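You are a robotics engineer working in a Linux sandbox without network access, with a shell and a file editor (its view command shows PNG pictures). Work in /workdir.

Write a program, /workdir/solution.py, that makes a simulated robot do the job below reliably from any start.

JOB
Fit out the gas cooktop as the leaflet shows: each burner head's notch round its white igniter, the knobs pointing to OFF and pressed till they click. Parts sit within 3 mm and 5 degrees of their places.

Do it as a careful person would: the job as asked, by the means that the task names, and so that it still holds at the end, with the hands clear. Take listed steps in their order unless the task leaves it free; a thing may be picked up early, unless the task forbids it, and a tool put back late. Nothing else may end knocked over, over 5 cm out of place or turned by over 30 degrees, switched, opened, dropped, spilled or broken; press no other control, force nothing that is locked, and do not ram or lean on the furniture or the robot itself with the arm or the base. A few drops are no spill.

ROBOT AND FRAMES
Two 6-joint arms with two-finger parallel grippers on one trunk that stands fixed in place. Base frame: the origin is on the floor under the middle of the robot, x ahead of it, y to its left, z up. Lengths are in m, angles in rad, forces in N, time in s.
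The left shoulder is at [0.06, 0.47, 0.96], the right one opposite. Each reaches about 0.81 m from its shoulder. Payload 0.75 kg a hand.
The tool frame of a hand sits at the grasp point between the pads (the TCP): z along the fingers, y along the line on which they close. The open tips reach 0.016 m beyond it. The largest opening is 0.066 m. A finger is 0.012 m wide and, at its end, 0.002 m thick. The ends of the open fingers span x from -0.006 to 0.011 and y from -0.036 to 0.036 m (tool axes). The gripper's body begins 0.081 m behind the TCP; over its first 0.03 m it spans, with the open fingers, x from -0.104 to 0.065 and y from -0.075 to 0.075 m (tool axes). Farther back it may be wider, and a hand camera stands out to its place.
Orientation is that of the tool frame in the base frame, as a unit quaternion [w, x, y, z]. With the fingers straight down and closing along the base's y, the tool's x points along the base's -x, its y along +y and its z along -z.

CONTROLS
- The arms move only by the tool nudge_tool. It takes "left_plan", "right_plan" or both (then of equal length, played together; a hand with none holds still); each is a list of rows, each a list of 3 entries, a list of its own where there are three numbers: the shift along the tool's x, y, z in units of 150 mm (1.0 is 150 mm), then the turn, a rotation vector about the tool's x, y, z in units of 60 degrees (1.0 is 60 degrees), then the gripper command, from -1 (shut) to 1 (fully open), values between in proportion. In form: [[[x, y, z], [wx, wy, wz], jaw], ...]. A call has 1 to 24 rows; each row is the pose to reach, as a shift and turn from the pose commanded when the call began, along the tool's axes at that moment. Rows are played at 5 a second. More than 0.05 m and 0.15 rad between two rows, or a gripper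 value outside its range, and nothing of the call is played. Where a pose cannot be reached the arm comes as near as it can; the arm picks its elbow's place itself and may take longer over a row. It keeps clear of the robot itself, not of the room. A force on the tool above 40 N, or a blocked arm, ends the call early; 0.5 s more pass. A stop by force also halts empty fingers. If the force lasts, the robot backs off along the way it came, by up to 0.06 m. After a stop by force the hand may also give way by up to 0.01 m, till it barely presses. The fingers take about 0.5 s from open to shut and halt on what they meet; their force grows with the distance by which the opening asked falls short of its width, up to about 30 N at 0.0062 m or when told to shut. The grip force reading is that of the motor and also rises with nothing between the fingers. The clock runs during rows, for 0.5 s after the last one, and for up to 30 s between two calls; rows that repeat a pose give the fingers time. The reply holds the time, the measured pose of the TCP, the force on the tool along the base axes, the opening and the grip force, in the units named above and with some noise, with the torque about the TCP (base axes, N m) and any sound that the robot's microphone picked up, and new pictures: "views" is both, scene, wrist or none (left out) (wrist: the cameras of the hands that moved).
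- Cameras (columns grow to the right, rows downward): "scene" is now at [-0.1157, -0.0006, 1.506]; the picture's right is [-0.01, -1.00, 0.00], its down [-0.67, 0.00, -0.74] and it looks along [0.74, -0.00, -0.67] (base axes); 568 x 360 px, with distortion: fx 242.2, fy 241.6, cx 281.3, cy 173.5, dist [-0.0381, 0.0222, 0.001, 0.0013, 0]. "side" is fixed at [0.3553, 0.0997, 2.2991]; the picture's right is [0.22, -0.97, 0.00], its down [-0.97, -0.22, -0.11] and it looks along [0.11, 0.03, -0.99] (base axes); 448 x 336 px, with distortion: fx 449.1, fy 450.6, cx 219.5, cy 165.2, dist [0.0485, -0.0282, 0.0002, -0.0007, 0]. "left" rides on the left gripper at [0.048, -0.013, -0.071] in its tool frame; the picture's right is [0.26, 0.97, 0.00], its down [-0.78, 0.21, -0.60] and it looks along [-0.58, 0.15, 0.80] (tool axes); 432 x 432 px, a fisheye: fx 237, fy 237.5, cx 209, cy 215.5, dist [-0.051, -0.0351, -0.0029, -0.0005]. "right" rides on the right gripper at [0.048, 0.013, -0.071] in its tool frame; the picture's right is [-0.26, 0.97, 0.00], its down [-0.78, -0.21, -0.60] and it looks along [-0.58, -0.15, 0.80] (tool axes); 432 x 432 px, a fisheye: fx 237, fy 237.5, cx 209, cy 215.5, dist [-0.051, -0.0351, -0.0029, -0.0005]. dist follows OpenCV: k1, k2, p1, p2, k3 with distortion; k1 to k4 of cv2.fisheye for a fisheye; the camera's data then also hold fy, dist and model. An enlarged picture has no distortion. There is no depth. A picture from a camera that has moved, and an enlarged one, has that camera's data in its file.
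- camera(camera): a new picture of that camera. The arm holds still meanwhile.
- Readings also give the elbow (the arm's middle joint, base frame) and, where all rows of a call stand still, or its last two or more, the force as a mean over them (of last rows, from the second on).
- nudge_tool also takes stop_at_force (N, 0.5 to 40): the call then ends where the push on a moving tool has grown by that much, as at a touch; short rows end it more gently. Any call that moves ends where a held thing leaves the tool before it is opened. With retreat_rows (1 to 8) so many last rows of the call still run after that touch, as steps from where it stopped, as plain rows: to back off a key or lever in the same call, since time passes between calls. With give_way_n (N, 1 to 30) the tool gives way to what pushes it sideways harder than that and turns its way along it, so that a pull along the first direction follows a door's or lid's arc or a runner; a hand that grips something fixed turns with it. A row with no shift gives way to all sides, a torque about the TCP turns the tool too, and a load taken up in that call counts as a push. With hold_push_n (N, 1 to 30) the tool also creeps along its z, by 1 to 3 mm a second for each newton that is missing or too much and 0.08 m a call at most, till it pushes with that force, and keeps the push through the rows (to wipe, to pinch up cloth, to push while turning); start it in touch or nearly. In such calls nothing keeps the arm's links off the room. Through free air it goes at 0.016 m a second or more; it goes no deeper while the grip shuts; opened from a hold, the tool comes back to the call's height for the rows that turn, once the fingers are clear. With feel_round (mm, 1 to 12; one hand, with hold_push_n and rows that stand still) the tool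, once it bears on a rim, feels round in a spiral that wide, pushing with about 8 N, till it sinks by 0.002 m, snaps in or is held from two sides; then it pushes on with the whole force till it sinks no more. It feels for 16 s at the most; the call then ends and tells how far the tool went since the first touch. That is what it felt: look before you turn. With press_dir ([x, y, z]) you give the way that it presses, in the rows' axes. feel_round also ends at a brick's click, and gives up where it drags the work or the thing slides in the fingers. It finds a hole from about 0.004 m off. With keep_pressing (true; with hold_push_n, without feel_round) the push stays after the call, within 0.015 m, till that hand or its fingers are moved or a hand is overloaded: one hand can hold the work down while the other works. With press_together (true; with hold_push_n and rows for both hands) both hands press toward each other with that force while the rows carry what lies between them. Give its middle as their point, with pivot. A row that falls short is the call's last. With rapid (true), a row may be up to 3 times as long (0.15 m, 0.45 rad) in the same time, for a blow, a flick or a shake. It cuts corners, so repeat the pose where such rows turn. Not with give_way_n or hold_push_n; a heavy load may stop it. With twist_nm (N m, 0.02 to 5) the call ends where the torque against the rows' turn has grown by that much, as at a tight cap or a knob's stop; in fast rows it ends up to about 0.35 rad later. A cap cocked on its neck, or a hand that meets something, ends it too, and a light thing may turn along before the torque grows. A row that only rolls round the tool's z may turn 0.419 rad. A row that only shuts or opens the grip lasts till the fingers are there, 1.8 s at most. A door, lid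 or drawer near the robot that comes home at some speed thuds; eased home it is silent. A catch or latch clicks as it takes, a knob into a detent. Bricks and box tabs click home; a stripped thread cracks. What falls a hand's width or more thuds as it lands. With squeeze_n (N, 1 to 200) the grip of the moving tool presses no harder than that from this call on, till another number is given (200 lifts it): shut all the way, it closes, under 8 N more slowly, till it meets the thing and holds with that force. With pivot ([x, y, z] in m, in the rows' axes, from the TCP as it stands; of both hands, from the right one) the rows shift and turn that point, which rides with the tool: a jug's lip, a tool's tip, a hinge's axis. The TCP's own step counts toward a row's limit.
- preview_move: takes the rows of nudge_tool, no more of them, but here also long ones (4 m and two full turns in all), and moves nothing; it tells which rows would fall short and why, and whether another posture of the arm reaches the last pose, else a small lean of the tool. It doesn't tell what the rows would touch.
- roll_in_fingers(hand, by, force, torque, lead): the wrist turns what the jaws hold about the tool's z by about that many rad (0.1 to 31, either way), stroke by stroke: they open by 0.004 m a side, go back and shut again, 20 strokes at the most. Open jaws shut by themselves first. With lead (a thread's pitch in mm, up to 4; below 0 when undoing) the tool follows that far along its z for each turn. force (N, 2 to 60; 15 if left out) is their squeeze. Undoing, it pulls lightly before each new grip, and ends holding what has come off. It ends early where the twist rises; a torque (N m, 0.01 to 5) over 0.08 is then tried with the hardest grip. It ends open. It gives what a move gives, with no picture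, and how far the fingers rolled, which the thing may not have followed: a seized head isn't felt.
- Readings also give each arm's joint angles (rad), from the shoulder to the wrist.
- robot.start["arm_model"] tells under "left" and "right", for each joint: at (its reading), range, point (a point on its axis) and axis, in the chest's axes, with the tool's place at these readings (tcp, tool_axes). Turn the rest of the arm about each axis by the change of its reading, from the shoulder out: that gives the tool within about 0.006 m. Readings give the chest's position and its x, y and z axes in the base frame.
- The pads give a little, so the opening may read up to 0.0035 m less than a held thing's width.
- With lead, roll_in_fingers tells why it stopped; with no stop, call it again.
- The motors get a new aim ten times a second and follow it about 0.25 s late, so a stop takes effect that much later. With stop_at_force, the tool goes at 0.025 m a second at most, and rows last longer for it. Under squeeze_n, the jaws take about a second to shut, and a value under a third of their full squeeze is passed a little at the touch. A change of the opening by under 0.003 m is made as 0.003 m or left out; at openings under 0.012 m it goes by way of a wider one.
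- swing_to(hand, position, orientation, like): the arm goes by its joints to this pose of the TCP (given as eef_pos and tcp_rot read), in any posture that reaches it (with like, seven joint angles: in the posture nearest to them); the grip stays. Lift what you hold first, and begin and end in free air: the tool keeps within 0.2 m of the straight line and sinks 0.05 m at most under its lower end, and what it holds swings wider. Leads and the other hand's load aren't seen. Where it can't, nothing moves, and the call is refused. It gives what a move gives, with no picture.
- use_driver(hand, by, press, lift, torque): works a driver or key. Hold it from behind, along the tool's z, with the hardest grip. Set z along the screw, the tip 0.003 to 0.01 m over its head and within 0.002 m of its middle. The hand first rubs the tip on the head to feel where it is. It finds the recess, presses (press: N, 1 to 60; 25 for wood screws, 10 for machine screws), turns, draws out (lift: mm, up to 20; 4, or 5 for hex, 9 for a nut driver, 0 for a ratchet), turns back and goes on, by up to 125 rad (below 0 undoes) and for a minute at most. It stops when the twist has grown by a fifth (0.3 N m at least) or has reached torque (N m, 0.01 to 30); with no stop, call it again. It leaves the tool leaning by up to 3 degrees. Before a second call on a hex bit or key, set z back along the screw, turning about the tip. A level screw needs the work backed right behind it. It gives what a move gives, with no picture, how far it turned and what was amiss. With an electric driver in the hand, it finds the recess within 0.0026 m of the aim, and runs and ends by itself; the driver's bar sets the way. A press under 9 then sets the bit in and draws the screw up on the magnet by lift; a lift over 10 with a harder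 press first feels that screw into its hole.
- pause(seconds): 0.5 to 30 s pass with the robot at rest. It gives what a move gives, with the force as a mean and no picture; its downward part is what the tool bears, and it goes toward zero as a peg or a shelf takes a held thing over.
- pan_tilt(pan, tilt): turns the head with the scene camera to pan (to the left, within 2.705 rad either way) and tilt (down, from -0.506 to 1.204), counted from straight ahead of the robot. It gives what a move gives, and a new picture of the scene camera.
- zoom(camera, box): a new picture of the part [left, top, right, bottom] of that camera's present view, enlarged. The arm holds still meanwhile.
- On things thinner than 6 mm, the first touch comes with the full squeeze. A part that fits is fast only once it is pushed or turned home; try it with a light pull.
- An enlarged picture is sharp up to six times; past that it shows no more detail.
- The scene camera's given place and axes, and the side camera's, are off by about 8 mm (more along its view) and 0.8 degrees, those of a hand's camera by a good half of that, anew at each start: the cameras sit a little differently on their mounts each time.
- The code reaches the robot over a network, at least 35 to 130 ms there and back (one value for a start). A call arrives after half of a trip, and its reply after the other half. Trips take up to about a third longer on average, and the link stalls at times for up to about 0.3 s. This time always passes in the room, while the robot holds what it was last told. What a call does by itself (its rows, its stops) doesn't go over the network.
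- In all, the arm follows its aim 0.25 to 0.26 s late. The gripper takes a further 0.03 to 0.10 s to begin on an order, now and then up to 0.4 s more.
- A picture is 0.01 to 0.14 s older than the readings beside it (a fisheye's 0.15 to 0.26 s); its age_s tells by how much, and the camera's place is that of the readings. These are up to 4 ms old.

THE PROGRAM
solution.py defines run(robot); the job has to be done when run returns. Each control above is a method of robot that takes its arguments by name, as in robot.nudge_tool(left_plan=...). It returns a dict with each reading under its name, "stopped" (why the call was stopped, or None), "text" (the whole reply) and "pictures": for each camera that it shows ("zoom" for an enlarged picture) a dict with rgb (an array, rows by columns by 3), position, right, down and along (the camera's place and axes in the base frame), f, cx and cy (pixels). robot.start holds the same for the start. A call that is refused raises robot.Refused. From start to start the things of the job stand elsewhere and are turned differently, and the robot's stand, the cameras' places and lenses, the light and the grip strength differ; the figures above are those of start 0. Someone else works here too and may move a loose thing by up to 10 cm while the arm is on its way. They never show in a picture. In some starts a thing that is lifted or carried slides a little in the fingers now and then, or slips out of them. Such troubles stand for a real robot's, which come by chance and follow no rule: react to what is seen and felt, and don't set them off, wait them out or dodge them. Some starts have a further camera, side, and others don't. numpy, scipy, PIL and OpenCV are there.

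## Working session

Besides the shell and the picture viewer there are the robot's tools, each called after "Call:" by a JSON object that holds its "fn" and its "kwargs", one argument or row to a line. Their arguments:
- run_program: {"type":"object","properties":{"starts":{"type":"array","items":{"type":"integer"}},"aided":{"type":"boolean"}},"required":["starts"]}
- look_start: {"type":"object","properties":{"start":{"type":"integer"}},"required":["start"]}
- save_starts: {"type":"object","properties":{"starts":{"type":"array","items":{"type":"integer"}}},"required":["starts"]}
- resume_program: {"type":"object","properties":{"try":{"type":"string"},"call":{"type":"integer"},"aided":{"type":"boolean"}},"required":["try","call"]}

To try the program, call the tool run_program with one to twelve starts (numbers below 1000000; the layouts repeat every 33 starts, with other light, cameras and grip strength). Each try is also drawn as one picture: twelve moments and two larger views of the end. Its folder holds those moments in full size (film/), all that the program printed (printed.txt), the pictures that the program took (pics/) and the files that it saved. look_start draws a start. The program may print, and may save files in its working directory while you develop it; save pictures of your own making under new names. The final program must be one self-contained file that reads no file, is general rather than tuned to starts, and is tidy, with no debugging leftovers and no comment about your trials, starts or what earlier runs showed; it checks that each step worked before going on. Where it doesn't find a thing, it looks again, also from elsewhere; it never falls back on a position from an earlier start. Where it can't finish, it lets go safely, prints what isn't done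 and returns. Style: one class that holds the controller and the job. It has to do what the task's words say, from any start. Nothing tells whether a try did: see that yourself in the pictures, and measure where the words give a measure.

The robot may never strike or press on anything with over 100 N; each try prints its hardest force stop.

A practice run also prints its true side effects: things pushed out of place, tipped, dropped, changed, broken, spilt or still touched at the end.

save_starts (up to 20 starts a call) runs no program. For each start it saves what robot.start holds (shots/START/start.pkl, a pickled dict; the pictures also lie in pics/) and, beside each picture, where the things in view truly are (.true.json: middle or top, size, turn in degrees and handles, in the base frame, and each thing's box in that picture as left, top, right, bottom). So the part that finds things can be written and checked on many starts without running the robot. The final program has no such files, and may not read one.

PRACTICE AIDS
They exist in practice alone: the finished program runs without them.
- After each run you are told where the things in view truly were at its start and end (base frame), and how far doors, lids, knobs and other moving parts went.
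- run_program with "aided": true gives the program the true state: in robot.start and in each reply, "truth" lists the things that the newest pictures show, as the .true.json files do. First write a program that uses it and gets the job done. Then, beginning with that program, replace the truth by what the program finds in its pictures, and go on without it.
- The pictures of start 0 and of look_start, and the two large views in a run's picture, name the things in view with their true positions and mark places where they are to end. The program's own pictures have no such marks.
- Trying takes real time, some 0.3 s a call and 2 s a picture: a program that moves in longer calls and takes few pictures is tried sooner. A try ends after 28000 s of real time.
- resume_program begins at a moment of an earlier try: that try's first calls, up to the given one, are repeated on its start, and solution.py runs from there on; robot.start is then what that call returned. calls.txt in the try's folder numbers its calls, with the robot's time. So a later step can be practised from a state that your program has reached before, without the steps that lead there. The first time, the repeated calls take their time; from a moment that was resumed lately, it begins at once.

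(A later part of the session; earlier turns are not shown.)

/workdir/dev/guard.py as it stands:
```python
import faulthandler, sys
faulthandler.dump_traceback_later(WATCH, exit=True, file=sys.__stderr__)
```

```bash
cd /workdir; cat src/d_move.py src/e_see.py
```

```text
class Setback(Exception):
    """A step went otherwise than planned; the job looks again and plans anew."""


class CooktopFitter:
    """Drives both arms by what the cameras show, and works through the leaflet's steps."""

    def __init__(self, robot):
        self.robot = robot
        self.reading = robot.start
        self.command = {hand: self.read_pose(hand) for hand in HANDS}
        self.target = dict(self.command)
        self.heading = {hand: np.zeros(6) for hand in HANDS}
        self.jaw = dict.fromkeys(HANDS, MAX_OPENING)
        self.parked = dict.fromkeys(HANDS, False)
        self.offsets = {hand: np.zeros(6) for hand in HANDS}
        self.mount = {}
        self.scene = self.scene_fix = None
        self.hob = None
        self.table = self.leaflet = None
        self.parts = [Record(shape=shape, place=flat(x * MM, y * MM, z * MM, yaw * DEG), pose=None, fitted=False)
                      for shape, (x, y, z, yaw) in STEPS]
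        self.held = None

    # ------------------------------------------------------------ readings and motion

    def call(self, control, **arguments):
        reply = getattr(self.robot, control)(**arguments)
        if 'left_eef_pos' in reply:
            self.reading = reply
        return reply

    def read_pose(self, hand):
        T = shift(*self.reading[hand + '_eef_pos'])
        T[:3, :3] = Rotation.from_quat(np.roll(self.reading[hand + '_tcp_rot'], -1)).as_matrix()
        return T

    def opening(self, hand):
        return self.reading[hand + '_opening']

    @staticmethod
    def rejoint(hand, T, offsets):
        """The pose that the tool takes when these angles are added to its joints."""
        q = inverse(hand, T)
        return forward(hand, q + offsets) @ inv(forward(hand, q)) @ T

    def tool(self, hand):
        """Where the tool truly is."""
        return self.rejoint(hand, self.read_pose(hand), self.offsets[hand])

    def order_for(self, hand, before, T):
        """The pose to command so that the tool goes on from one true pose to the next, against sag and friction."""
        start, q = inverse(hand, np.array([before, T]))
        self.heading[hand] = np.clip(self.heading[hand] + (q - start) / (0.06 * DEG), -1, 1)
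        sag, friction = joint_lag(q, self.held.part.shape.weight if self.held and self.held.hand == hand else 0.0)
        return forward(hand, np.clip(q + self.heading[hand] * friction - sag - self.offsets[hand], *JOINT_STOPS))

    def play(self, hand, poses, opening=None, **options):
        """Takes the tool through the poses, with rows between them where they lie far apart."""
        if opening is not None:
            self.jaw[hand] = opening
        self.parked[hand] = False
        rows = []
        for pose in poses:
            before, step = self.target[hand], gap(pose, self.target[hand])
            count = int(max(norm(step[:3]) / 0.04, norm(step[3:]) / 0.12)) + 1
            for share in np.arange(1, count + 1) / count:
                T = nudged(before, step * share)
                rows += self.bridge(rows[-1] if rows else self.command[hand], self.order_for(hand, self.target[hand], T))
                self.target[hand] = T
        jaw = float(np.clip(2 * self.jaw[hand] / MAX_OPENING - 1, -1, 1))
        for first in range(0, len(rows), 24):
            steps = [untwist(inv(self.command[hand]) @ row) for row in rows[first:first + 24]]
            plan = [[(s[:3] / 0.15).tolist(), (s[3:] / (60 * DEG)).tolist(), jaw] for s in steps]
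            reply = self.call('nudge_tool', **{hand + '_plan': plan}, **options)
            self.command[hand] = rows[first + len(steps) - 1]
            if reply['stopped'] or 'reach' in reply['text'] or 'commanded pose is now' in reply['text']:
                self.command[hand], self.target[hand] = self.read_pose(hand), self.tool(hand)
                raise Setback(reply['stopped'] or 'a pose was out of reach')
        return reply

    @staticmethod
    def bridge(before, pose):
        """Rows from one commanded pose to the next, none of them too long."""
        step = gap(pose, before)
        count = int(max(norm(step[:3]) / 0.049, norm(step[3:]) / 0.147)) + 1
        return [nudged(before, step * (i + 1) / count) for i in range(count)]

    def set_jaw(self, hand, opening, **options):
        self.play(hand, [self.target[hand]] * 2, opening, **options)

    def relax(self, hand):
        """Takes back whatever the tool presses with, and leaves it where it is."""
        self.target[hand], self.heading[hand] = self.tool(hand), np.zeros(6)
        self.play(hand, [self.target[hand]] * 2)

    def glide(self, hand, way, step=0.005, **options):
        """Moves the tool by a shift in the base axes, in short rows."""
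        shares = np.linspace(0, 1, int(norm(way) / step) + 2)[1:]
        return self.play(hand, list(shift(*np.outer(way, shares)) @ self.target[hand]), **options)

    def rise(self, hand, height):
        """Straight up by so much, and back toward the shoulder as far as the reach demands."""
        self.glide(hand, gap(within_reach(hand, shift(z=height) @ self.target[hand]), self.target[hand])[:3], 0.012)

    def travel(self, hand, T, opening=None):
        """Takes the empty hand to T by its joints, high enough to pass over everything."""
        ends = inverse(hand, np.array([self.target[hand], T]))
        heights, points = self.height_map(margin=0.012), np.vstack(hand_points(MAX_OPENING))
        count = int(np.abs(ends[1] - ends[0]).max() / 0.12) + 2
        line_of = np.linspace(0, 1, count + 1)[:, None]
        for lift in np.arange(0, 0.4, 0.025):
            raised = ends - [0, lift, 0, 0, 0, 0]
            path = forward(hand, raised[0] + (raised[1] - raised[0]) * line_of)
            if self.clearance(heights, path, points).min() > 0.025:
                break
        self.play(hand, ([path[0]] if lift else []) + list(path) + [T] * 3, opening)

    def park(self, hand):
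        if not self.parked[hand]:
            self.travel(hand, self.parking_pose(hand))
            self.parked[hand] = True

    @staticmethod
    def parking_pose(hand):
        return shift(*SHOULDER[hand]) @ turn('z', 0.5 if hand == 'left' else 0.08) @ shift(0.27, 0, 0.09) @ DOWN

    def swing_home(self, hand):
        """Parks the arm from free air by an absolute move, after which its commanded pose is known for certain."""
        T, mirror = self.parking_pose(hand), -1 if hand == 'left' else 1
        q = inverse(hand, T)
        reply = self.call('swing_to', hand=hand, position=T[:3, 3].tolist(),
                          orientation=np.roll(Rotation.from_matrix(T[:3, :3]).as_quat(), 1).tolist(),
                          like=[mirror * q[0], q[1], 0.0, q[2], mirror * q[3], q[4], mirror * q[5]])
        self.command[hand] = self.read_pose(hand) if reply['stopped'] else T
        self.target[hand] = self.tool(hand)
        self.parked[hand] = not reply['stopped']

    def miss(self, hand, T, points):
        """How far these points of the tool frame are from where they would be at pose T."""
        return apply(self.tool(hand), points) - apply(T, points)

    def settle(self, hand, T, points, tolerance, headroom=0.01, tries=10):
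        """Comes down onto T from so far above. The joints stick, so each gets a run-up from the same side
        every time, which makes the error repeat; it is taken off the next approach."""
        goal = T
        for attempt in range(tries):
            way = shift(z=np.linspace(headroom, 0, int(headroom / 0.005) + 2)) @ goal
            above, q = inverse(hand, way[[0, -1]])
            side = np.where(np.abs(above - q) > 0.2 * DEG, np.sign(above - q), [1, -1, -1, 1, 1, 1])
            self.play(hand, [way[0], self.rejoint(hand, way[0], side * 0.5 * DEG), *way])
            error = self.miss(hand, T, points)
            sideways = norm(error[:, :2], axis=1).max()
            if sideways < tolerance * (1 + 0.12 * attempt) and np.abs(error[:, 2]).max() < 0.0025 + tolerance:
                return True
            change = gap(T, self.tool(hand)) * (0.8 if sideways > 0.003 else 1 / (2 + attempt / 2))
            change[2] = np.clip(change[2], -0.003, 0.008)
            goal = nudged(goal, change)
        return False

    # ------------------------------------------------------------ the model of the table

    def pose_of(self, part):
        return self.hob @ part.pose if part.fitted else part.pose

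    def obstacles(self, without=None):
        return [(COOKTOP.solids, self.hob)] + [
            (part.shape.solids, self.pose_of(part)) for part in self.parts
            if part is not without and part.pose is not None and not (self.held and part is self.held.part)]

    def height_map(self, margin, without=None, leaflet=True):
        """Top of whatever stands within the margin of each 2 mm cell; x from 0 to 1.1 m, y from -0.7 to 1.1 m."""
        heights = np.full((900, 550), self.hob[2, 3] - PLATE * MM, np.float32)
        heights[:, :90] = 0.84
        outlines = []
        for solids, T in self.obstacles(without) + [(LEAFLET, self.leaflet)] * leaflet:
            for is_box, x, y, a, b, _, high in solids:
                outline = np.array([(a * i, b * j, 0) for i, j in CORNERS]) if is_box else circle(b / MM, 0)[:, :3]
                loops = [outline] + ([outline * a / b] if a and not is_box else [])
                outlines.append((T[2, 3] + high, [apply(T, loop + [x, y, 0])[:, :2] for loop in loops]))
        for top, loops in sorted(outlines, key=lambda item: item[0]):
            cv2.fillPoly(heights, [((loop + [0, 0.7]) * 8000).astype(np.int32) for loop in loops], float(top), shift=4)
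        size = 2 * int(margin / 0.002) + 1
        return cv2.dilate(heights, cv2.getStructuringElement(cv2.MORPH_ELLIPSE, (size, size)))

    @staticmethod
    def clearance(heights, poses, points):
        """Least height of the points over the map, for each pose."""
        P = apply(poses, points)
        return (P[..., 2] - sample(heights, (P[..., :2] + [0, 0.7]) * 500)).min(-1)

    # ------------------------------------------------------------ the head camera

    def scene_view(self):
        """The whole table as one sharp picture, put together from four enlarged ones."""
        if self.scene is None:
            self.scene = self.call('pan_tilt', pan=0.23, tilt=0.8)['pictures']['scene']
        whole = make_view(self.scene, camera_pose(self.scene))
        corners = project(whole, grid([0.2, 0.92], [-0.52, 0.9], [TABLE]))
        low, high = np.maximum(corners.min(0), 0), np.minimum(corners.max(0), np.array(whole.valid.shape[::-1]) - 1)
        scale = 700 / self.scene['f']
        centre, size = (whole.centre - low) * scale, ((high - low) * scale).astype(int)
        mosaic = np.zeros((size[1], size[0], 3), np.uint8)
        for corner in grid([0, 0.48], [0, 0.48]):
            box_pixels = np.r_[low + corner * (high - low), low + (corner + 0.52) * (high - low)]
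            tile = self.call('zoom', camera='scene', box=box_pixels.round().astype(int).tolist())['pictures']['zoom']
            ratio = 700 / tile['f']
            warp = np.c_[np.eye(2) * ratio, centre - ratio * np.array([tile['cx'], tile['cy']])]
            cv2.warpAffine(np.asarray(tile['rgb'], np.uint8), warp, tuple(size.tolist()), mosaic, cv2.INTER_LINEAR,
                           cv2.BORDER_TRANSPARENT)
        view = make_view(dict(rgb=mosaic, f=700, cx=centre[0], cy=centre[1]), camera_pose(tile))
        view.blue = view.log[..., 2] - (view.log[..., 0] + view.log[..., 1]) / 2
        around = sample(view.blue, project(view, grid(np.linspace(0.36, 0.8, 40), np.linspace(-0.35, 0.7, 80), [TABLE])))
        view.blue -= np.percentile(around, 35)
        return view

    def hob_edges(self, view, T):
        """What shows of the cooktop at pose T, with the parts on it and in the hand in the way."""
        others = [(part.shape.solids, T @ part.pose) for part in self.parts if part.fitted]
        return visible_edges(view, COOKTOP, T, others + getattr(view, 'in_hand', []))

    def find_hob(self, view):
        """Looks for the cooktop anywhere in the head camera's view."""
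        level = TABLE + PLATE * MM
        places = grid(np.arange(0.38, 0.8, 0.008), np.arange(-0.15, 0.45, 0.008), np.arange(0, 180, 3) * DEG)
        rim = np.array([(x * a, y * b, 0) for x, y in ((120, 215), (120, 100), (120, 0), (0, 215)) for a, b in CORNERS])
        inner, outer = rim * MM, (rim + 45 * np.sign(rim) * (np.abs(rim) > 110)) * MM
        steel = np.clip(view.blue / 0.25, 0, 1)
        scores = np.concatenate([
            sample(steel, project(view, apply(T, inner))).mean(1) - sample(steel, project(view, apply(T, outer))).mean(1)
            for T in (flat(c[:, 0], c[:, 1], level, c[:, 2]) for c in np.array_split(places, 40))])
        x, y, yaw = places[np.argmax(scores)]
        near = grid(span(0.036, 0.003), span(0.027, 0.003), span(6, 1) * DEG)
        fits = []
        for side in (0, np.pi):
            poses = flat(x + near[:, 0], y + near[:, 1], level, yaw + side + near[:, 2])
            scores = sweep(view, self.hob_edges(view, poses[len(poses) // 2]), poses, 0.002)
            fits += [track(view, lambda T: self.hob_edges(view, T), poses[i], poses[i], [0.02] * 3 + [0.03] * 3,
                           (4, 4, 3, 2, 2, 2)) for i in np.argsort(-scores)[:2]]
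        best = max(fits, key=lambda fit: fit.count)
        if best.support < 0.4:
            raise Setback('the cooktop is not to be seen')
        return best.pose

    def best_turn(self, view, shape, T):
        """T turned so that the shape's mark lies on the picture's."""
        if shape.mark is None:
            return T
        poses = T @ turn('z', np.arange(0, 360, 3) * DEG)
        mark = np.c_[shape.mark[:, :6], np.zeros(len(shape.mark))]
        return poses[np.argmax(sweep(view, mark, poses, 0.0015, 2.0))]

    def candidates(self, view, shape, level, others):
        """Places at that level where the head camera's view shows something like the shape, with their fits."""
        step = 0.003 if shape is GRATE else 0.002
        yaws = np.arange(0, 90, 3) * DEG if shape is GRATE else [0.0]
        stuff = view.blue < -0.12 if shape.brass else view.blue > 0.14
        peaks = []
        for x, y in grid(np.arange(0.26, 0.9, 0.12), np.arange(-0.44, 0.9, 0.12)):
            places = grid(x + span(0.06, step), y + span(0.06, step), yaws)
            local = apply(inv(self.hob), np.c_[places[:, :2], np.zeros(len(places))])
            on_hob = (np.abs(local[:, 0]) < 0.135) & (np.abs(local[:, 1]) < 0.23)
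            places = places[on_hob == (level > self.hob[2, 3] - 0.01)]
            poses = flat(places[:, 0], places[:, 1], level, places[:, 2])
            poses = poses[sample(stuff, project(view, apply(poses, shape.face))).mean(1) > 0.65]
            if len(poses):
                edges = visible_edges(view, shape, flat(x, y, level, 0), edges=shape.plain)
                scores = sweep(view, edges, poses, 0.002)
                for _ in range(3):
                    peaks.append((scores.max(), poses[np.argmax(scores)]))
                    scores[norm(poses[:, :2, 3] - peaks[-1][1][:2, 3], axis=1) < 0.02] = -1
        fits = []
        for score, T in sorted(peaks, key=lambda peak: -peak[0]):
            if score < 0.2 or len(fits) == 7:
                break
            if any(norm(T[:2, 3] - fit.pose[:2, 3]) < 0.015 for fit in fits):
                continue
            if len(visible_edges(view, shape, T, others)) < 0.5 * len(visible_edges(view, shape, T)):
                continue
            for reaches in ((3, 2), (2, 2)):
                T = self.best_turn(view, shape, T)
                fit = track(view, lambda T: visible_edges(view, shape, T, others), T, T,
                            [0.005, 0.005, 0.0005, 0.002, 0.002, 0.1], reaches)
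                T = fit.pose
            fit.shape, fit.score = shape, fit.support + 0.5 * sweep(view, visible_edges(view, shape, T), T[None], 0.002)[0]
            fits.append(fit)
        return fits

    def survey(self):
        """Finds the cooktop and all loose parts with the head camera, the arms out of the way."""
        view = self.scene_view()
        seen = self.find_hob(view)
        level = TABLE + PLATE * MM if self.hob is None else self.hob[2, 3]
        upright = flat(*seen[:2, 3], level, yaw_of(seen))
        if self.hob is not None:
            upright = self.scene_fix @ seen
            upright = flat(*upright[:2, 3], level, yaw_of(upright))
        self.hob, self.scene_fix = upright, upright @ inv(seen)
        view.pose = self.scene_fix @ view.pose
        if self.leaflet is None:
            self.leaflet = flat(*upright[:3, 3], 0)
        loose = [part for part in self.parts if not part.fitted]
        for part in loose:
            part.pose = None
        for ground in (level - PLATE * MM, level):
            shapes, others = {part.shape.name: part.shape for part in loose if part.pose is None}, self.obstacles()
            fits = [fit for shape in shapes.values() for fit in self.candidates(view, shape, ground, others)]
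            for fit in sorted(fits, key=lambda fit: -fit.score):
                taken = any(part.pose is not None and norm(part.pose[:2, 3] - fit.pose[:2, 3])
                            < 0.9 * min(max(part.shape.radius, fit.shape.radius), 0.03) + 0.01 for part in loose)
                free = [part for part in loose if part.shape is fit.shape and part.pose is None]
                if free and not taken and fit.score > 0.7:
                    free[0].pose = fit.pose
        self.pair_up()

    def pair_up(self):
        """Of two like parts, the one farther left is for the place farther left. The table reaches at least as far
        as the things on it."""
        for a, b in zip(self.parts[::2], self.parts[1::2]):
            if a.shape is b.shape and not (a.fitted or b.fitted or a.pose is None or b.pose is None):
                if (a.pose[1, 3] > b.pose[1, 3]) != (self.hob[0, 0] > 0):
                    a.pose, b.pose = b.pose, a.pose
        outline = [apply(self.pose_of(part), part.shape.sole) for part in self.parts if part.pose is not None]
        outline = np.vstack(outline + [apply(self.hob, COOKTOP.edges[:, :3])])[:, :2]
        outline = outline if self.table is None else np.vstack([outline, self.table])
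        self.table = np.array([outline.min(0), outline.max(0)])

    # ------------------------------------------------------------ the hand cameras

    def hand_view(self, hand, picture=None, reading=None):
        """The hand camera's view, with the fingers blanked out."""
        picture = picture or self.call('camera', camera=hand)['pictures'][hand]
        tool = self.rejoint(hand, self.read_pose(hand) if reading is None else reading, self.offsets[hand])
        view = make_view(picture, tool @ self.mount[hand])
        view.tool, view.in_hand = tool, []
        fingers = np.zeros_like(view.valid)
        for points in finger_points(self.opening(hand)):
            cv2.fillConvexPoly(fingers, cv2.convexHull(project(view, apply(tool, points)).astype(np.int32)), 1)
        view.valid &= 1 - cv2.dilate(fingers, np.ones((7, 7), np.uint8))
        return view

    def find_mount(self, hand, shots):
        """Place of the camera on the gripper, from the outline of the open fingers."""
        picture, reading = shots[0]
        view = make_view(dict(picture, rgb=np.mean([shot[0]['rgb'] for shot in shots], 0)),
                         inv(reading) @ camera_pose(picture))
        edges, poses = finger_edges(self.opening(hand)), shift(*grid(*[span(0.0165, 0.0015)] * 3).T)
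        normals = image_normals(view, edges[:, :3], edges[:, 3:6])[1] * 3 * edges[:, 6:]
        pixels, grey = project(view, apply(poses, edges[:, :3])), view.log.mean(2)
        contrast = np.clip(sample(grey, pixels + normals) - sample(grey, pixels - normals), -0.7, 0.7).mean(1)
        fit = track(view, lambda T: edges, poses[np.argmax(contrast)], np.eye(4), [0.01] * 6)
        self.mount[hand] = inv(fit.pose) @ view.pose if fit.support > 0.6 else view.pose

    def spot_hob(self, view):
        """The cooktop in the view of a hand camera whose direction is not yet known well."""
        angles = grid(span(8.4, 0.6), span(8.4, 0.6), span(9, 1.5)) * DEG
        turns = np.tile(np.eye(4), (len(angles), 1, 1))
        turns[:, :3, :3] = Rotation.from_rotvec(angles).as_matrix()
        poses = view.pose @ turns @ inv(view.pose) @ self.hob
        scores = sweep(view, self.hob_edges(view, self.hob), poses, 0.002)
        return max((track(view, lambda T: self.hob_edges(view, T), poses[i], poses[i], [0.02] * 3 + [0.1] * 3,
                          (8, 6, 6, 4, 3, 2, 2)) for i in np.argsort(-scores)[:3]), key=lambda fit: fit.count)

    def calibrate(self):
        """The joint readings are off by fixed angles. Finds them from views of the cooktop in several postures."""
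        sightings = []
        for hand in HANDS:
            azimuth, distance = azimuth_of(hand, self.hob[:3, 3]), distance_of(hand, self.hob[:3, 3])
            shots = []
            for aside, back, z, lean, yaw, roll in ((-0.1, 0.0, 0.93, -0.1, 0, -1.1), (-0.2, 0.08, 0.91, 0.25, 0.45, 0),
                                                    (0, 0.2, 0.89, 0.5, 0, 0.2), (0.2, 0.1, 0.91, 0.25, -0.45, 0),
                                                    (0.08, 0.02, 0.93, 0, 0, 1.1)):
                backs, leans = grid(np.arange(-0.1, 0.45, 0.01), np.arange(-0.2, 0.7, 0.05)).T
                poses = flat(*SHOULDER[hand][:2], z, azimuth + aside) @ shift(distance - backs) @ aim(yaw, leans, roll)
                cost = np.abs(backs - back) + 0.3 * np.abs(leans - lean) + (joint_room(inverse(hand, poses)) < 0.1)
                self.travel(hand, poses[np.argmin(cost)])
                shots.append((self.call('camera', camera=hand)['pictures'][hand], self.read_pose(hand)))
            self.park(hand)
            self.find_mount(hand, shots)
            for picture, reading in shots:
                view = self.hand_view(hand, picture, reading)
                fit = self.spot_hob(view)
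                if fit.support > 0.7 and fit.count > 50:
                    spread = inv(fit.weight) + np.diag(np.square([0.0007] * 3 + [0.002] * 3))
                    sightings.append((HANDS.index(hand), reading, inv(reading) @ fit.pose, np.linalg.cholesky(spread)))

        def residuals(x):
            hob, offsets = self.hob @ flat(*x[:4]), x[4:].reshape(2, 6)
            misses = [np.linalg.solve(spread, untwist(inv(self.rejoint(HANDS[i], reading, offsets[i]) @ seen) @ hob))
                      for i, reading, seen, spread in sightings]
            return np.r_[np.ravel(misses), x / ([0.02, 0.02, 0.01, 0.05] + [0.02, 0.01, 0.01, 0.08, 0.02, 0.08] * 2)]

        if min(sum(s[0] == i for s in sightings) for i in (0, 1)) < 2:
            raise Setback('a hand camera does not show the cooktop')
        x = least_squares(residuals, np.zeros(16), loss='soft_l1', x_scale=0.01).x
        self.offsets = dict(zip(HANDS, x[4:].reshape(2, 6)))
        change = self.hob @ flat(*x[:4]) @ inv(self.hob)
        self.hob, self.scene_fix, self.leaflet = change @ self.hob, change @ self.scene_fix, change @ self.leaflet
        for part in self.parts:
            if part.pose is not None:
                part.pose = change @ part.pose

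    def locate_hob(self, view):
        """The cooktop's pose as this view shows it."""
        spread = [0.004, 0.004, 0.002, 0.004, 0.004, 0.015]
        fit = track(view, lambda T: self.hob_edges(view, T), self.hob, self.hob, spread)
        if fit.support < 0.75:
            near = grid(span(0.021, 0.0015), span(0.021, 0.0015), span(4.5, 0.75) * DEG)
            poses = self.hob @ flat(near[:, 0], near[:, 1], 0, near[:, 2])
            T = poses[np.argmax(sweep(view, self.hob_edges(view, self.hob), poses, 0.0015))]
            fit = max(fit, track(view, lambda T: self.hob_edges(view, T), T, T, spread), key=lambda f: f.support)
        if fit.support < 0.55:
            raise Setback('the cooktop is not where it was')
        self.hob = flat(*fit.pose[:2, 3], self.hob[2, 3], yaw_of(fit.pose))
        return fit

    def locate_part(self, view, part, expected, wide, tilt=0.004):
        """Fit of a part that rests within so far of the expected pose."""
        shape = part.shape
        others = [(solids, T) for solids, T in self.obstacles(part) if norm(T[:2, 3] - expected[:2, 3]) < 0.3]
        near = grid(span(wide, 0.0015), span(wide, 0.0015), span(6, 1.5) * DEG if shape is GRATE else [0.0])
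        poses = expected @ flat(near[:, 0], near[:, 1], 0, near[:, 2])
        T = poses[np.argmax(sweep(view, visible_edges(view, shape, expected, others, shape.plain), poses, 0.002))]
        spread = [0.01, 0.01, 0.002, tilt, tilt, 0.1]
        if shape.mark is not None:
            T = track(view, lambda T: visible_edges(view, shape, T, others, shape.plain), T, T, spread, (5, 3)).pose
            T = self.best_turn(view, shape, T)
        prior = expected @ flat(0, 0, 0, yaw_of(inv(expected) @ T))
        return track(view, lambda T: visible_edges(view, shape, T, others), T, prior, spread, (5, 4, 3, 2, 2))

    def locate_held(self, view):
        """Fit of the part in the fingers; it may have swung about the line on which they close."""
        shape, grip = self.held.part.shape, self.held.grip
        expected = view.tool @ grip
        pivots = grid(span(24, 3) * DEG, span(0.006, 0.002), span(0.004, 0.002))
        pad = view.tool @ shift(0.003, 0, 0.011)
        poses = pad @ shift(pivots[:, 1], 0, pivots[:, 2]) @ turn('y', pivots[:, 0]) @ inv(pad) @ expected
        scores = sweep(view, visible_edges(view, shape, expected), poses, 0.0015) - 0.1 * np.abs(pivots[:, 0])
        spread = [0.002, 0.002, 0.0015, 0.03, 0.03, 0.03]
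        others = [(solids, T) for solids, T in self.obstacles() if norm(T[:2, 3] - expected[:2, 3]) < 0.2]
        fits = [track(view, lambda T: visible_edges(view, shape, T, others), T, T, spread, (8, 6, 4, 3, 2, 2))
                for T in (expected, poses[np.argmax(scores)])]
        fit = fits[1] if fits[1].support > fits[0].support + 0.05 else fits[0]
        if fit.support > 0.45:
            self.held.grip = inv(view.tool) @ fit.pose
        view.in_hand = [(shape.solids, view.tool @ self.held.grip)]
        return fit
```

```bash
cd /workdir; cat src/f_plan.py src/g_handle.py src/h_job.py dev/t_b.py dev/t_harness.py
```

```text
    # ------------------------------------------------------------ planning

    def goal_poses(self, part):
        """The poses in which a part is in its place."""
        return self.hob @ part.place @ turn('z', np.arange(0, 6.28, part.shape.period or 15 * DEG))

    def rate(self, hand, shape, poses, maps, wanted=slice(None), seating=False):
        """Cost of each hold on a part at each of the poses; infinite where the arm falls short or would touch."""
        tools = poses[:, None] @ shape.holds[wanted]
        q = inverse(hand, np.array([tools, shift(z=shape.clear + 0.02) @ tools]))
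        room = joint_room(q).min(0)
        usable = (room > 0) & (tools[..., 1, 3] - HAND * tools[..., 1, 2] > -0.47)
        fingers, body = hand_points(shape.opening)
        fingers = fingers[fingers[:, 2] < (0.01 if seating else 0.02)]
        tight = [self.clearance(heights, tools[usable], points) for heights, points in zip(maps, (fingers, body, fingers))]
        cost = np.full(room.shape, np.inf)
        cost[usable] = (0.25 / (room[usable] + 0.06) + 0.6 * q[0][usable][:, 3] ** 2 + 0.05 * q[0][usable][:, 5] ** 2
                        + np.where((tight[0] > -0.0005) & (tight[1] > 0.008), 0, np.inf)
                        + 1.5 * (tight[2] < -0.0005) + 1.0 * (tight[1] < 0.02))
        full = np.full((len(poses), len(shape.holds)), np.inf)
        full[:, wanted] = cost + shape.effort[wanted] / 2
        return full

    def maps_without(self, part):
        return [self.height_map(margin, part) for margin in (0.003, 0.01, 0.009)]

    def free_spots(self, part, heights):
        """Poses in which a part can be put down, in groups that differ only in their turn; those that both arms
        reach best come first."""
        shape, plate = part.shape, self.hob[2, 3]
        spots = grid(np.arange(0.3, 0.85, 0.01), np.arange(-0.4, 0.7, 0.01))
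        spots = np.vstack([part.pose[:2, 3], spots[np.argsort(np.maximum(*(distance_of(h, spots) for h in HANDS)))]])
        yaws = yaw_of(part.pose) + np.arange(0, 360, 15) * DEG
        feet, groups = shape.pegs * 1.1 if shape is GRATE else circle(0.7 * shape.radius / MM, 0, count=12)[:, :3], []
        for spot in spots:
            if len(groups) == 30:
                break
            if any(norm(spot - group[0, :2, 3]) < 0.018 for group in groups):
                continue
            poses = flat(*spot, plate, yaws if shape is GRATE else yaws[:1])
            ends = apply(poses, feet)
            raised = (np.abs(apply(inv(self.hob), ends)[..., :2]) < [0.135, 0.23]).all((1, 2)) & (shape.radius > 0.05)
            poses[~raised, 2, 3] -= PLATE * MM
            good = ((ends[..., :2] > self.table[0]) & (ends[..., :2] < self.table[1])).all((1, 2))
            good &= self.clearance(heights, poses, shape.sole) > -0.001
            if good.any():
                groups.append(poses[good] if shape is GRATE else poses[0] @ turn('z', yaws - yaws[0]))
        return groups

    def plan(self, part):
        """The cheapest way to bring a part to its place: at once, or by way of a spot where it is taken anew."""
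        shape, goals, maps = part.shape, self.goal_poses(part), self.maps_without(part)
        take = {hand: self.rate(hand, shape, part.pose[None], maps)[0] for hand in HANDS}
        give = {hand: 1.5 * self.rate(hand, shape, goals, maps, seating=True) for hand in HANDS}
        moves = []

        def consider(hand, poses, costs, final):
            where, hold = np.unravel_index(np.argmin(costs), costs.shape)
            moves.append(Record(cost=costs[where, hold], part=part, hand=hand, hold=shape.holds[hold],
                                target=poses[where], final=final))

        for hand in HANDS:
            consider(hand, goals, take[hand] + give[hand], True)
        if min(move.cost for move in moves) > min(give[hand].min() for hand in HANDS) + 6:
            onward = {hand: give[hand].min(0) for hand in HANDS}
            for poses in self.free_spots(part, maps[2]):
                there = {hand: self.rate(hand, shape, poses, maps, np.isfinite(take[hand]) | np.isfinite(onward[hand]))
                         for hand in HANDS}
                rest = np.min([(there[hand] + onward[hand]).min(1) for hand in HANDS], 0)[:, None]
                for hand in HANDS:
                    consider(hand, poses, 0.6 * (take[hand] + there[hand]) + rest + 3, False)
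        return min(moves, key=lambda move: move.cost)

    def next_part(self):
        """The leaflet's first part that is not yet fitted; of a pair, the one whose place is harder to reach."""
        for pair in zip(self.parts[::2], self.parts[1::2]):
            left_over = [part for part in pair if not part.fitted]
            if left_over:
                return max(left_over, key=lambda part: distance_of('left', (self.hob @ part.place)[:3, 3]))
        return None

    # ------------------------------------------------------------ handling

    def refresh(self, hand, part, wide):
        """Finds a loose part with the hand's camera and notes its pose; tells how far that has changed."""
        before, askew = part.pose, tilt_of(part.pose) > 1.5 * DEG
        fit = self.locate_part(self.hand_view(hand), part, before, wide, 0.1 if askew else 0.004)
        if fit.support < 0.5:
            raise Setback(f'the {part.shape.name} is not where it was')
        part.pose = fit.pose if askew else flat(*fit.pose[:3, 3], yaw_of(fit.pose))
        if not part.shape.period:
            part.pose = part.pose @ turn('z', yaw_of(inv(part.pose) @ before))
        return gap(part.pose, before)

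    def pick(self, move):
        """Takes the part; gives up before touching it if it lies otherwise than the move was planned for."""
        hand, part, shape = move.hand, move.part, move.part.shape
        tips = np.array([(0.003, side * shape.opening / 2, 0.016) for side in (1, -1)])
        depth = shape.height - apply(move.hold, tips)[:, 2].min() + 0.008
        self.park(HANDS[hand == 'left'])
        self.travel(hand, within_reach(hand, shift(z=depth + 0.03) @ part.pose @ move.hold), shape.opening)
        change = self.refresh(hand, part, 0.012)
        if norm(change[:3]) > 0.009 or norm(change[3:]) > 8 * DEG:
            return False
        self.settle(hand, shift(z=depth) @ part.pose @ move.hold, tips, 0.002)
        self.refresh(hand, part, 0.0045)
        self.settle(hand, part.pose @ move.hold, tips, 0.0012, depth)
        self.set_jaw(hand, 0.0, squeeze_n=shape.squeeze)
        if not -0.005 < self.opening(hand) - shape.width < 0.004:
            raise Setback(f'the fingers missed the {shape.name}')
        grip = inv(self.tool(hand)) @ part.pose
        grip[1, 3] = inv(move.hold)[1, 3]
        self.held = Record(part=part, hand=hand, grip=grip)
        self.rise(hand, 0.02 + (shape.clear if part.pose[2, 3] > self.hob[2, 3] - 0.01 else 0))
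        return True

    def load_pose(self):
        return self.tool(self.held.hand) @ self.held.grip

    def look_at_load(self, with_hob=False):
        view = self.hand_view(self.held.hand)
        if self.locate_held(view).support < 0.3:
            raise Setback(f'the {self.held.part.shape.name} does not show in the fingers')
        if with_hob:
            self.locate_hob(view)

    def carry(self, target):
        """Takes the held part, level and no higher than needed, round the shoulder to the target pose."""
        hand, shape = self.held.hand, self.held.part.shape
        start, end = self.tool(hand), target @ inv(self.held.grip)
        heights, with_leaflet = self.height_map(0.012, leaflet=False), self.height_map(0.012)
        points = np.vstack([apply(self.held.grip, shape.sole), *hand_points(shape.width)])
        share, steps = np.linspace(0, 1, 25), np.abs(np.arange(25)[:, None] - np.arange(25))
        polar = np.array([(azimuth_of(hand, T[:3, 3]), distance_of(hand, T[:3, 3])) for T in (start, end)])
        azimuth, distance = (polar[0] + (polar[1] - polar[0]) * share[:, None]).T
        turned = wrap(yaw_of(target) - yaw_of(self.load_pose()))
        options = []
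        for angle, bow in grid([turned, turned - np.sign(turned) * 2 * np.pi], [0, 0.03, 0.07, -0.04]):
            path = turn('z', angle * (share - 1)) @ end
            out = distance - bow * np.sin(np.pi * share)
            path[:, :2, 3] = SHOULDER[hand][:2] + out[:, None] * np.c_[np.cos(azimuth), np.sin(azimuth)]
            needed = np.r_[start[2, 3], end[2, 3] + 0.012 - self.clearance(heights, path[1:-1], points), end[2, 3]]
            path[:, 2, 3] = (needed - 0.008 * np.maximum(steps - 2, 0)).max(1)
            path = within_reach(hand, path)
            q = inverse(hand, path)
            options.append(((np.abs(np.diff(q, axis=0)).max(1) ** 2).sum() + 5 * max(0, 0.05 - joint_room(q[1:-1]).min())
                            + 0.05 * (self.clearance(with_leaflet, path, points) < 0).sum(), path))
        path = min(options, key=lambda option: option[0])[1]
        length = max(norm(np.diff(path[:, :3, 3], axis=0), axis=1).sum() / 0.025, abs(turned) / 0.12)
        path = path[np.unique(np.linspace(0, 24, int(length) + 2).round().astype(int))]
        self.play(hand, [path[0], *path, path[-1], path[-1]])

    def hover(self, target, height, tolerance):
        """Settles the held part so far above a pose."""
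        shape, grip = self.held.part.shape, self.held.grip
        self.settle(self.held.hand, shift(z=height) @ target @ inv(grip), apply(grip, shape.pegs), tolerance)

    def lower(self, target, beyond):
        """Takes the held part straight down, so far past the height of the target pose."""
        return self.glide(self.held.hand, np.array([0, 0, target[2, 3] - self.load_pose()[2, 3] - beyond]), 0.004)

    def let_go(self):
        hand, part = self.held.hand, self.held.part
        self.relax(hand)
        self.held, part.pose = None, self.load_pose()
        self.set_jaw(hand, part.shape.opening, squeeze_n=200)
        self.rise(hand, 0.035)
        self.set_jaw(hand, part.shape.opening)

    def put_down(self, target):
        part = self.held.part
        self.carry(shift(z=0.025) @ target)
        self.look_at_load()
        self.hover(target, 0.012, 0.002)
        self.lower(target, 0.001)
        self.let_go()
        part.pose = target

    def press_home(self, hand):
        """Presses down in short steps until the knob clicks."""
        return any(self.glide(hand, np.array([0, 0, -0.003])).get('heard') == 'snap' for _ in range(7))

    def insert(self, goal):
        """Lowers the held part into its pose on the cooktop; tells whether it went in."""
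        hand, shape = self.held.hand, self.held.part.shape
        self.hover(self.hob @ goal, shape.clear + 0.01, 0.002)
        self.look_at_load(True)
        toward = self.target[hand][:3, 2] * [1, 1, 0]
        hook = 0.003 * toward / norm(toward) if shape is RING else np.zeros(3)
        self.hover(shift(*-hook) @ self.hob @ goal, shape.depth + 0.004, 0.0007)
        reply = self.lower(self.hob @ goal, 0.001)
        if shape is RING:
            self.glide(hand, 1.6 * hook, 0.002)
        if shape is KNOB and self.load_pose()[2, 3] < (self.hob @ goal)[2, 3] + 0.008:
            return reply.get('heard') == 'snap' or self.press_home(hand)
        for _ in range(2):
            if self.load_pose()[2, 3] < (self.hob @ goal)[2, 3] + 0.0025:
                return True
            self.relax(hand)
            self.lower(self.hob @ goal, 0.001)
        return self.load_pose()[2, 3] < (self.hob @ goal)[2, 3] + 0.0025

    def seat(self, target):
        hand, part, shape = self.held.hand, self.held.part, self.held.part.shape
        goal = inv(self.hob) @ target
        self.carry(shift(z=shape.clear + 0.015) @ target)
        for attempt in range(3):
            self.look_at_load(True)
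            home = self.insert(goal)
            if home or attempt == 2:
                break
            self.relax(hand)
            self.rise(hand, shape.clear + 0.012)
            self.set_jaw(hand, 0.0)
        self.let_go()
        if self.inspect(hand, part, goal) and (home or shape is not KNOB):
            part.fitted, part.pose = True, goal

    def inspect(self, hand, part, goal):
        """Whether the hand's camera shows the part in its pose on the cooktop; notes where it is."""
        view = self.hand_view(hand)
        view.in_hand = [(part.shape.solids, self.hob @ goal)]
        hob = self.locate_hob(view).pose
        fit = self.locate_part(view, part, hob @ goal, 0.006, 0.1)
        if fit.support < 0.4:
            raise Setback(f'the {part.shape.name} does not show in its place')
        part.pose = self.hob @ inv(hob) @ fit.pose
        self.error = error = untwist(inv(hob @ goal) @ fit.pose)
        return norm(error[:3]) < 0.003 and norm(error[3:5]) < 3 * DEG and abs(error[5]) < 3.5 * DEG

    # ------------------------------------------------------------ the job

    def still_holding(self):
        hand, shape = self.held.hand, self.held.part.shape
        self.set_jaw(hand, 0.0)
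        return self.opening(hand) > shape.width - 0.005 and self.locate_held(self.hand_view(hand)).support > 0.3

    def start_over(self):
        """Puts back what is in the fingers, takes both arms out of the way and looks at everything anew."""
        if self.held and self.still_holding():
            self.rise(self.held.hand, 0.03)
            self.put_down(self.held.part.pose)
        self.held = None
        for hand in HANDS:
            if not self.parked[hand]:
                self.set_jaw(hand, min(self.opening(hand) + 0.016, MAX_OPENING), squeeze_n=200)
                self.rise(hand, 0.06)
                self.swing_home(hand)
        self.survey()

    def work_on(self, part):
        if part.pose is None:
            raise Setback(f'the {part.shape.name} is not to be seen')
        move = self.plan(part)
        if np.isinf(move.cost):
            raise Setback(f'the {part.shape.name} is out of reach')
        if self.pick(move):
            self.look_at_load()
            (self.seat if move.final else self.put_down)(move.target)
def run(robot):
    s=Dev(robot); notes=[]
    try:
        if not s.resume():
            for h in HANDS: s.swing_home(h)
            s.survey(); s.calibrate(); s.mark('calibrated')
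        setbacks=0
        for k in range(40):
            p=s.next_part()
            if p is None or setbacks>3: break
            try: s.work_on(p); s.mark(p.shape.name)
            except Setback as e:
                setbacks+=1; s.mark('setback'); log('SETBACK',e); notes.append('%d %s'%(s.n,str(e)[:50]))
                if 'is out of reach' in str(e): p.fitted=True; p.pose=inv(s.hob)@p.pose; setbacks-=1; continue
                s.start_over()
        for h in HANDS: s.park(h)
        s.scene_view()
        log('END',[s.true_error(p) for p in s.parts])
    except Exception as e: traceback.print_exc(file=LOG); notes.append('EXC '+repr(e)[:80])
    print(sum(p.fitted for p in s.parts),notes)


import pickle, time, os, sys, traceback
np.set_printoptions(precision=1, suppress=True, linewidth=200)
LOG=open('log.txt','w',buffering=1)
def log(*a): print(*a,file=LOG)
SHAPES={s.name:s for s,_ in STEPS}
def fmt(v): return '[%s | %s]'%(' '.join('%.1f'%x for x in v[:3]*1e3),' '.join('%.1f'%x for x in v[3:]/DEG))
class Dev(CooktopFitter):
    n=0; npic=0; truth=None
    def call(s,control,**kw):
        r=CooktopFitter.call(s,control,**kw); s.n+=1
        if r.get('truth'):
            s.truth=r['truth']
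            for t in s.truth:
                if t['name']=='gas cooktop': s.known={'hob':t}
        if r.get('stopped'): log(s.n,'STOP',r['stopped'])
        extra=[l for l in r.get('text','').split('\n') if l and 'joints allow' not in l and not l.startswith(('left_','right_','clock','chest','head pan','truth'))]
        if extra and control not in('camera','zoom','pan_tilt'): log(s.n,'TEXT',' / '.join(extra)[:300])
        return r
    def state(s):
        d=dict(vars(s)); d.pop('robot'); d['reading']={k:v for k,v in s.reading.items() if k!='pictures'}
        d['parts']=[dict(vars(p),shape=p.shape.name) for p in s.parts]; d['held']=s.held and dict(vars(s.held),part=[i for i,p in enumerate(s.parts) if p is s.held.part][0])
        return d
    def restore(s,d):
        vars(s).update(d); s.leaflet=d['leaflet'] if 'leaflet' in d else flat(*s.hob[:3,3],0); s.parts=[Record(**dict(p,shape=SHAPES[p['shape']])) for p in d['parts']]
        for p,(_,(x,y,z,yaw)) in zip(s.parts,STEPS): p.place=flat(x*MM,y*MM,z*MM,yaw*DEG)
        s.held=d['held'] and Record(**dict(d['held'],part=s.parts[d['held']['part']]))
    def mark(s,name=''):
        pickle.dump(s.state(),open(f'state_{s.n}.pkl','wb')); log('=== MARK',s.n,name,'t',s.reading['clock'],'cpu',round(time.process_time()))
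    def resume(s):
        if s.robot.start['clock']<1: return False
        import glob
        st=s.robot.start; key=lambda r: np.r_[r['left_eef_pos'],r['right_eef_pos'],r['left_joint angles'],r['right_joint angles'],r['clock']*1e-3]
        fs=sorted(glob.glob('/workdir/runs/*/state_*.pkl'),reverse=True); log('start',st['clock'],st['left_eef_pos'],len(fs),os.getcwd())
        ds=[pickle.load(open(f,'rb')) for f in fs]; e=[norm(key(d['reading'])-key(st)) for d in ds]; i=int(np.argmin(e))
        s.restore(ds[i]); s.target=ds[i].get('target',{h:s.tool(h) for h in HANDS}); s.n=int(fs[i].split('_')[-1][:-4]); log('resumed',fs[i],e[i]); return True
    def hand_view(s,hand,picture=None,reading=None):
        if picture is None:
            picture=s.call('camera',camera=hand)['pictures'][hand]
            pickle.dump((hand,picture,s.state()),open(f'view_{s.n}.pkl','wb'))
        v=CooktopFitter.hand_view(s,hand,picture,reading); v.rgb=picture['rgb']; v.n=s.n; v.im=np.array(v.rgb,np.uint8).copy(); return v
    def draw(s,v,shape,T,col,E=None):
        E=visible_edges(v,shape,T) if E is None else E
        for u in project(v,apply(T,E[:,:3])): cv2.circle(v.im,(int(u[0]*16),int(u[1]*16)),9,col,-1,cv2.LINE_AA,4)
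        cv2.imwrite(f'fit_{v.n:04d}.png',v.im[...,::-1])
    def locate_hob(s,v):
        H=s.hob; f=CooktopFitter.locate_hob(s,v); log(s.n,' hob',fmt(untwist(inv(H)@f.pose)),'sup %.2f %d'%(f.support,f.count)); s.draw(v,COOKTOP,f.pose,(0,255,0),s.hob_edges(v,f.pose)); return f
    def locate_part(s,v,part,expected,*a,**k):
        f=CooktopFitter.locate_part(s,v,part,expected,*a,**k); log(s.n,' part',part.shape.name,fmt(gap(f.pose,expected)),'sup %.2f %d'%(f.support,f.count)); s.draw(v,part.shape,f.pose,(255,0,255)); return f
    def locate_held(s,v):
        g=s.held.grip; f=CooktopFitter.locate_held(s,v); log(s.n,' held',fmt(gap(inv(v.tool)@f.pose,g)),'sup %.2f %d'%(f.support,f.count),'tilt %.1f'%(tilt_of(f.pose)/DEG),'op',s.opening(s.held.hand)); s.draw(v,s.held.part.shape,f.pose,(255,0,255)); return f
    def miss(s,hand,T,points):
        e=CooktopFitter.miss(s,hand,T,points); log(s.n,'   miss',e[np.argmax(norm(e,axis=1))]*1e3,'F',s.reading[hand+'_wrist_force']); return e
    def scene_view(s):
        v=CooktopFitter.scene_view(s); pickle.dump((v,s.state()),open(f'scene_{s.n}.pkl','wb')); return v

    def rel(s,goal,tag=''):
        f=s.look_at_load(True); hand=s.held.hand
        log(s.n,'  >>',tag,'part vs goal',fmt(gap(s.tool(hand)@s.held.grip,s.hob@goal)),'cmd-read',fmt(gap(s.command[hand],s.read_pose(hand))),'F',s.reading[hand+'_wrist_force'])
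    def zoomat(s,h,point,half,name):
        v=CooktopFitter.hand_view(s,h); u=project(v,point); box=[int(u[0]-half),int(u[1]-half),int(u[0]+half),int(u[1]+half)]
        r=s.call('zoom',camera=h,box=box); p=r['pictures']['zoom']; cv2.imwrite(name+'.png',np.array(p['rgb'])[...,::-1])
        base=camera_pose(s.call('camera',camera=h)['pictures'][h]); pose=v.pose@inv(base)@camera_pose(p)
        pickle.dump((p,pose,s.state()),open(name+'.pkl','wb'))

    known={}
    def true_error(s,part):
        """Truth: the part against its place, in the cooktop's axes."""
        if not s.truth: return None
        hob=s.known.get('hob'); name=part.shape.name
        ts=[t for t in s.truth if name in t['name'] and not (name=='knob' and 'bezel' in t['name'])]
        if not ts or not hob: return None
        H=flat(*hob['centre'][:2],0.786,(hob['yaw']+90)*DEG); G=H@part.place
        t=min(ts,key=lambda t:norm(np.array(t['centre'])-G[:3,3])); e=(np.array(t['centre'])-G[:3,3]-[0,0,t['size'][2]/2])@H[:3,:3]
        dy=wrap((t['yaw']-hob['yaw'])*DEG,part.shape.period)/DEG if part.shape.period else 0
        return '(%.1f %.1f %.1f tilt %s yaw %.0f)'%(*(e*1e3),t['tilt'],dy)
    def plan(s,part):
        b=CooktopFitter.plan(s,part)
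        log('PLAN',[i for i,p in enumerate(s.parts) if p is part][0],part.shape.name,b.hand,'lean %.0f cost %.1f'%(np.arccos(-b.hold[2,2])/DEG,b.cost),'final' if b.final else 'stage %s'%(b.target[:3,3]*1e3)); return b
    def inspect(s,hand,part,goal):
        e=CooktopFitter.inspect(s,hand,part,goal); log(s.n,'INSPECT',part.shape.name,'ok' if e else 'BAD',fmt(s.error),'TRUE',s.true_error(part)); return e
    def insert(s,goal):
        e=CooktopFitter.insert(s,goal); log(s.n,'INSERT',s.held.part.shape.name,e,'TRUE',s.true_error(s.held.part)); return e
    def lower(s,target,beyond):
        h=s.held.hand; a=gap(s.tool(h)@s.held.grip,target); r=CooktopFitter.lower(s,target,beyond)
        log(s.n,' lower',fmt(a),'->',fmt(gap(s.tool(h)@s.held.grip,target)),'F',r[h+'_wrist_force']); return r
    def relax(s,h):
        a=s.tool(h); F=s.reading[h+'_wrist_force']; CooktopFitter.relax(s,h); log(s.n,' relax',F,'->',s.reading[h+'_wrist_force'],fmt(gap(s.tool(h),a)))
```

```bash
cd /workdir; cat dev/c4.py; cat dev/off.py; cat dev/lg.sh; cat dev/build.py; ls runs | tail -20
```

```text
exec(open('/workdir/dev/off.py').read())
ims=[]
for a in sys.argv[1:]:
    r,n=a.split(':'); c,v=loadview(f'/workdir/runs/{r}/view_{n}.pkl'); sh=c.held.part.shape; T0=v.tool@c.held.grip; f=c.locate_held(v)
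    d=pickle.load(open(f'/workdir/runs/{r}/view_{n}.pkl','rb'))[2]
    t=min(d['truth'],key=lambda t:norm(np.array(t['centre'])-T0[:3,3])); print(a,'true tilt',t['tilt'],'fit %.1f'%(tilt_of(f.pose)/DEG),'%.2f'%f.support,(np.array(t['centre'])-apply(f.pose,np.array([[0,0,sh.height/2]]))[0])*1e3)
    ims.append(crop(v,project(v,T0[:3,3]+[0,0,0.01]),90,2.4,[(apply(f.pose,visible_edges(v,sh,f.pose)[:,:3]),(255,0,255))],gamma=0.6))
show(ims,4)
import sys,glob,json,time,pickle,os,PIL.Image as I
src=''.join(open(f).read() for f in sorted(glob.glob('/workdir/src/*.py')))
exec(src)
np.set_printoptions(precision=2, suppress=True, linewidth=200)
SHAPES={s.name:s for s,_ in STEPS}
def fmt(v): return '[%s | %s]'%(' '.join('%.1f'%x for x in v[:3]*1e3),' '.join('%.1f'%x for x in v[3:]/DEG))
def mk(d):
    c=CooktopFitter.__new__(CooktopFitter); vars(c).update(d); c.parts=[Record(**dict(p,shape=SHAPES[p['shape']])) for p in d['parts']]
    c.leaflet=d['leaflet'] if 'leaflet' in d else flat(*c.hob[:3,3],0)
    c.held=d['held'] and Record(**dict(d['held'],part=c.parts[d['held']['part']])); return c
def loadview(path):
    hand,pic,d=pickle.load(open(path,'rb')); c=mk(d); v=c.hand_view(hand,pic); v.rgb=np.array(pic['rgb'],np.uint8); v.hand=hand; v.truth=d['reading'].get('truth'); return c,v
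def show(ims,cols,name='m'):
    h=max(i.shape[0] for i in ims); w=max(i.shape[1] for i in ims); W=np.zeros((h*((len(ims)+cols-1)//cols),w*cols,3),np.uint8)
    for k,i in enumerate(ims): W[k//cols*h:k//cols*h+i.shape[0],k%cols*w:k%cols*w+i.shape[1]]=i if i.ndim==3 else i[...,None]
    I.fromarray(W).save(f'/workdir/pics/{name}.png')
def crop(v,centre,half,k,layers=(),gamma=0.7):
    x0,y0=int(centre[0]-half),int(centre[1]-half)
    im=cv2.warpAffine(v.rgb,np.array([[k,0,-x0*k],[0,k,-y0*k]],float),(int(2*half*k),)*2,flags=cv2.INTER_CUBIC)
    im=(255*(im/255.)**gamma).astype(np.uint8)
    for P,col in layers:
        for u in (project(v,P)-[x0,y0])*k: cv2.circle(im,(int(u[0]*16),int(u[1]*16)),14,col,-1,cv2.LINE_AA,4)
    return im
sed 's/\(miss.*\) F \[.*/\1/' $1/log.txt | awk '/miss \[/{sub(/.*miss /,""); gsub(/  +/," "); printf "%s",$0; next}{print " " $0}'
import glob,sys
src=''.join(open(f).read() for f in sorted(glob.glob('/workdir/src/*.py')))
if len(sys.argv)>1:
    src+='\nWATCH=%s\n'%(sys.argv[2] if len(sys.argv)>2 else 900)+open('/workdir/dev/guard.py').read()+open('/workdir/dev/t_harness.py').read()+open(f'/workdir/dev/t_{sys.argv[1]}.py').read()
compile(src,'s','exec'); open('/workdir/solution.py','w').write(src); print(src.count('\n'),'lines')
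013_start0
014_start0
015_start0
016_start0
017_start0
018_start0
019_start0
020_start1
020_start2
020_start7
021_start0
022_start0
023_start0
024_start0
024_start1
024_start2
024_start3
025_start0
026_start0
027_start0
```

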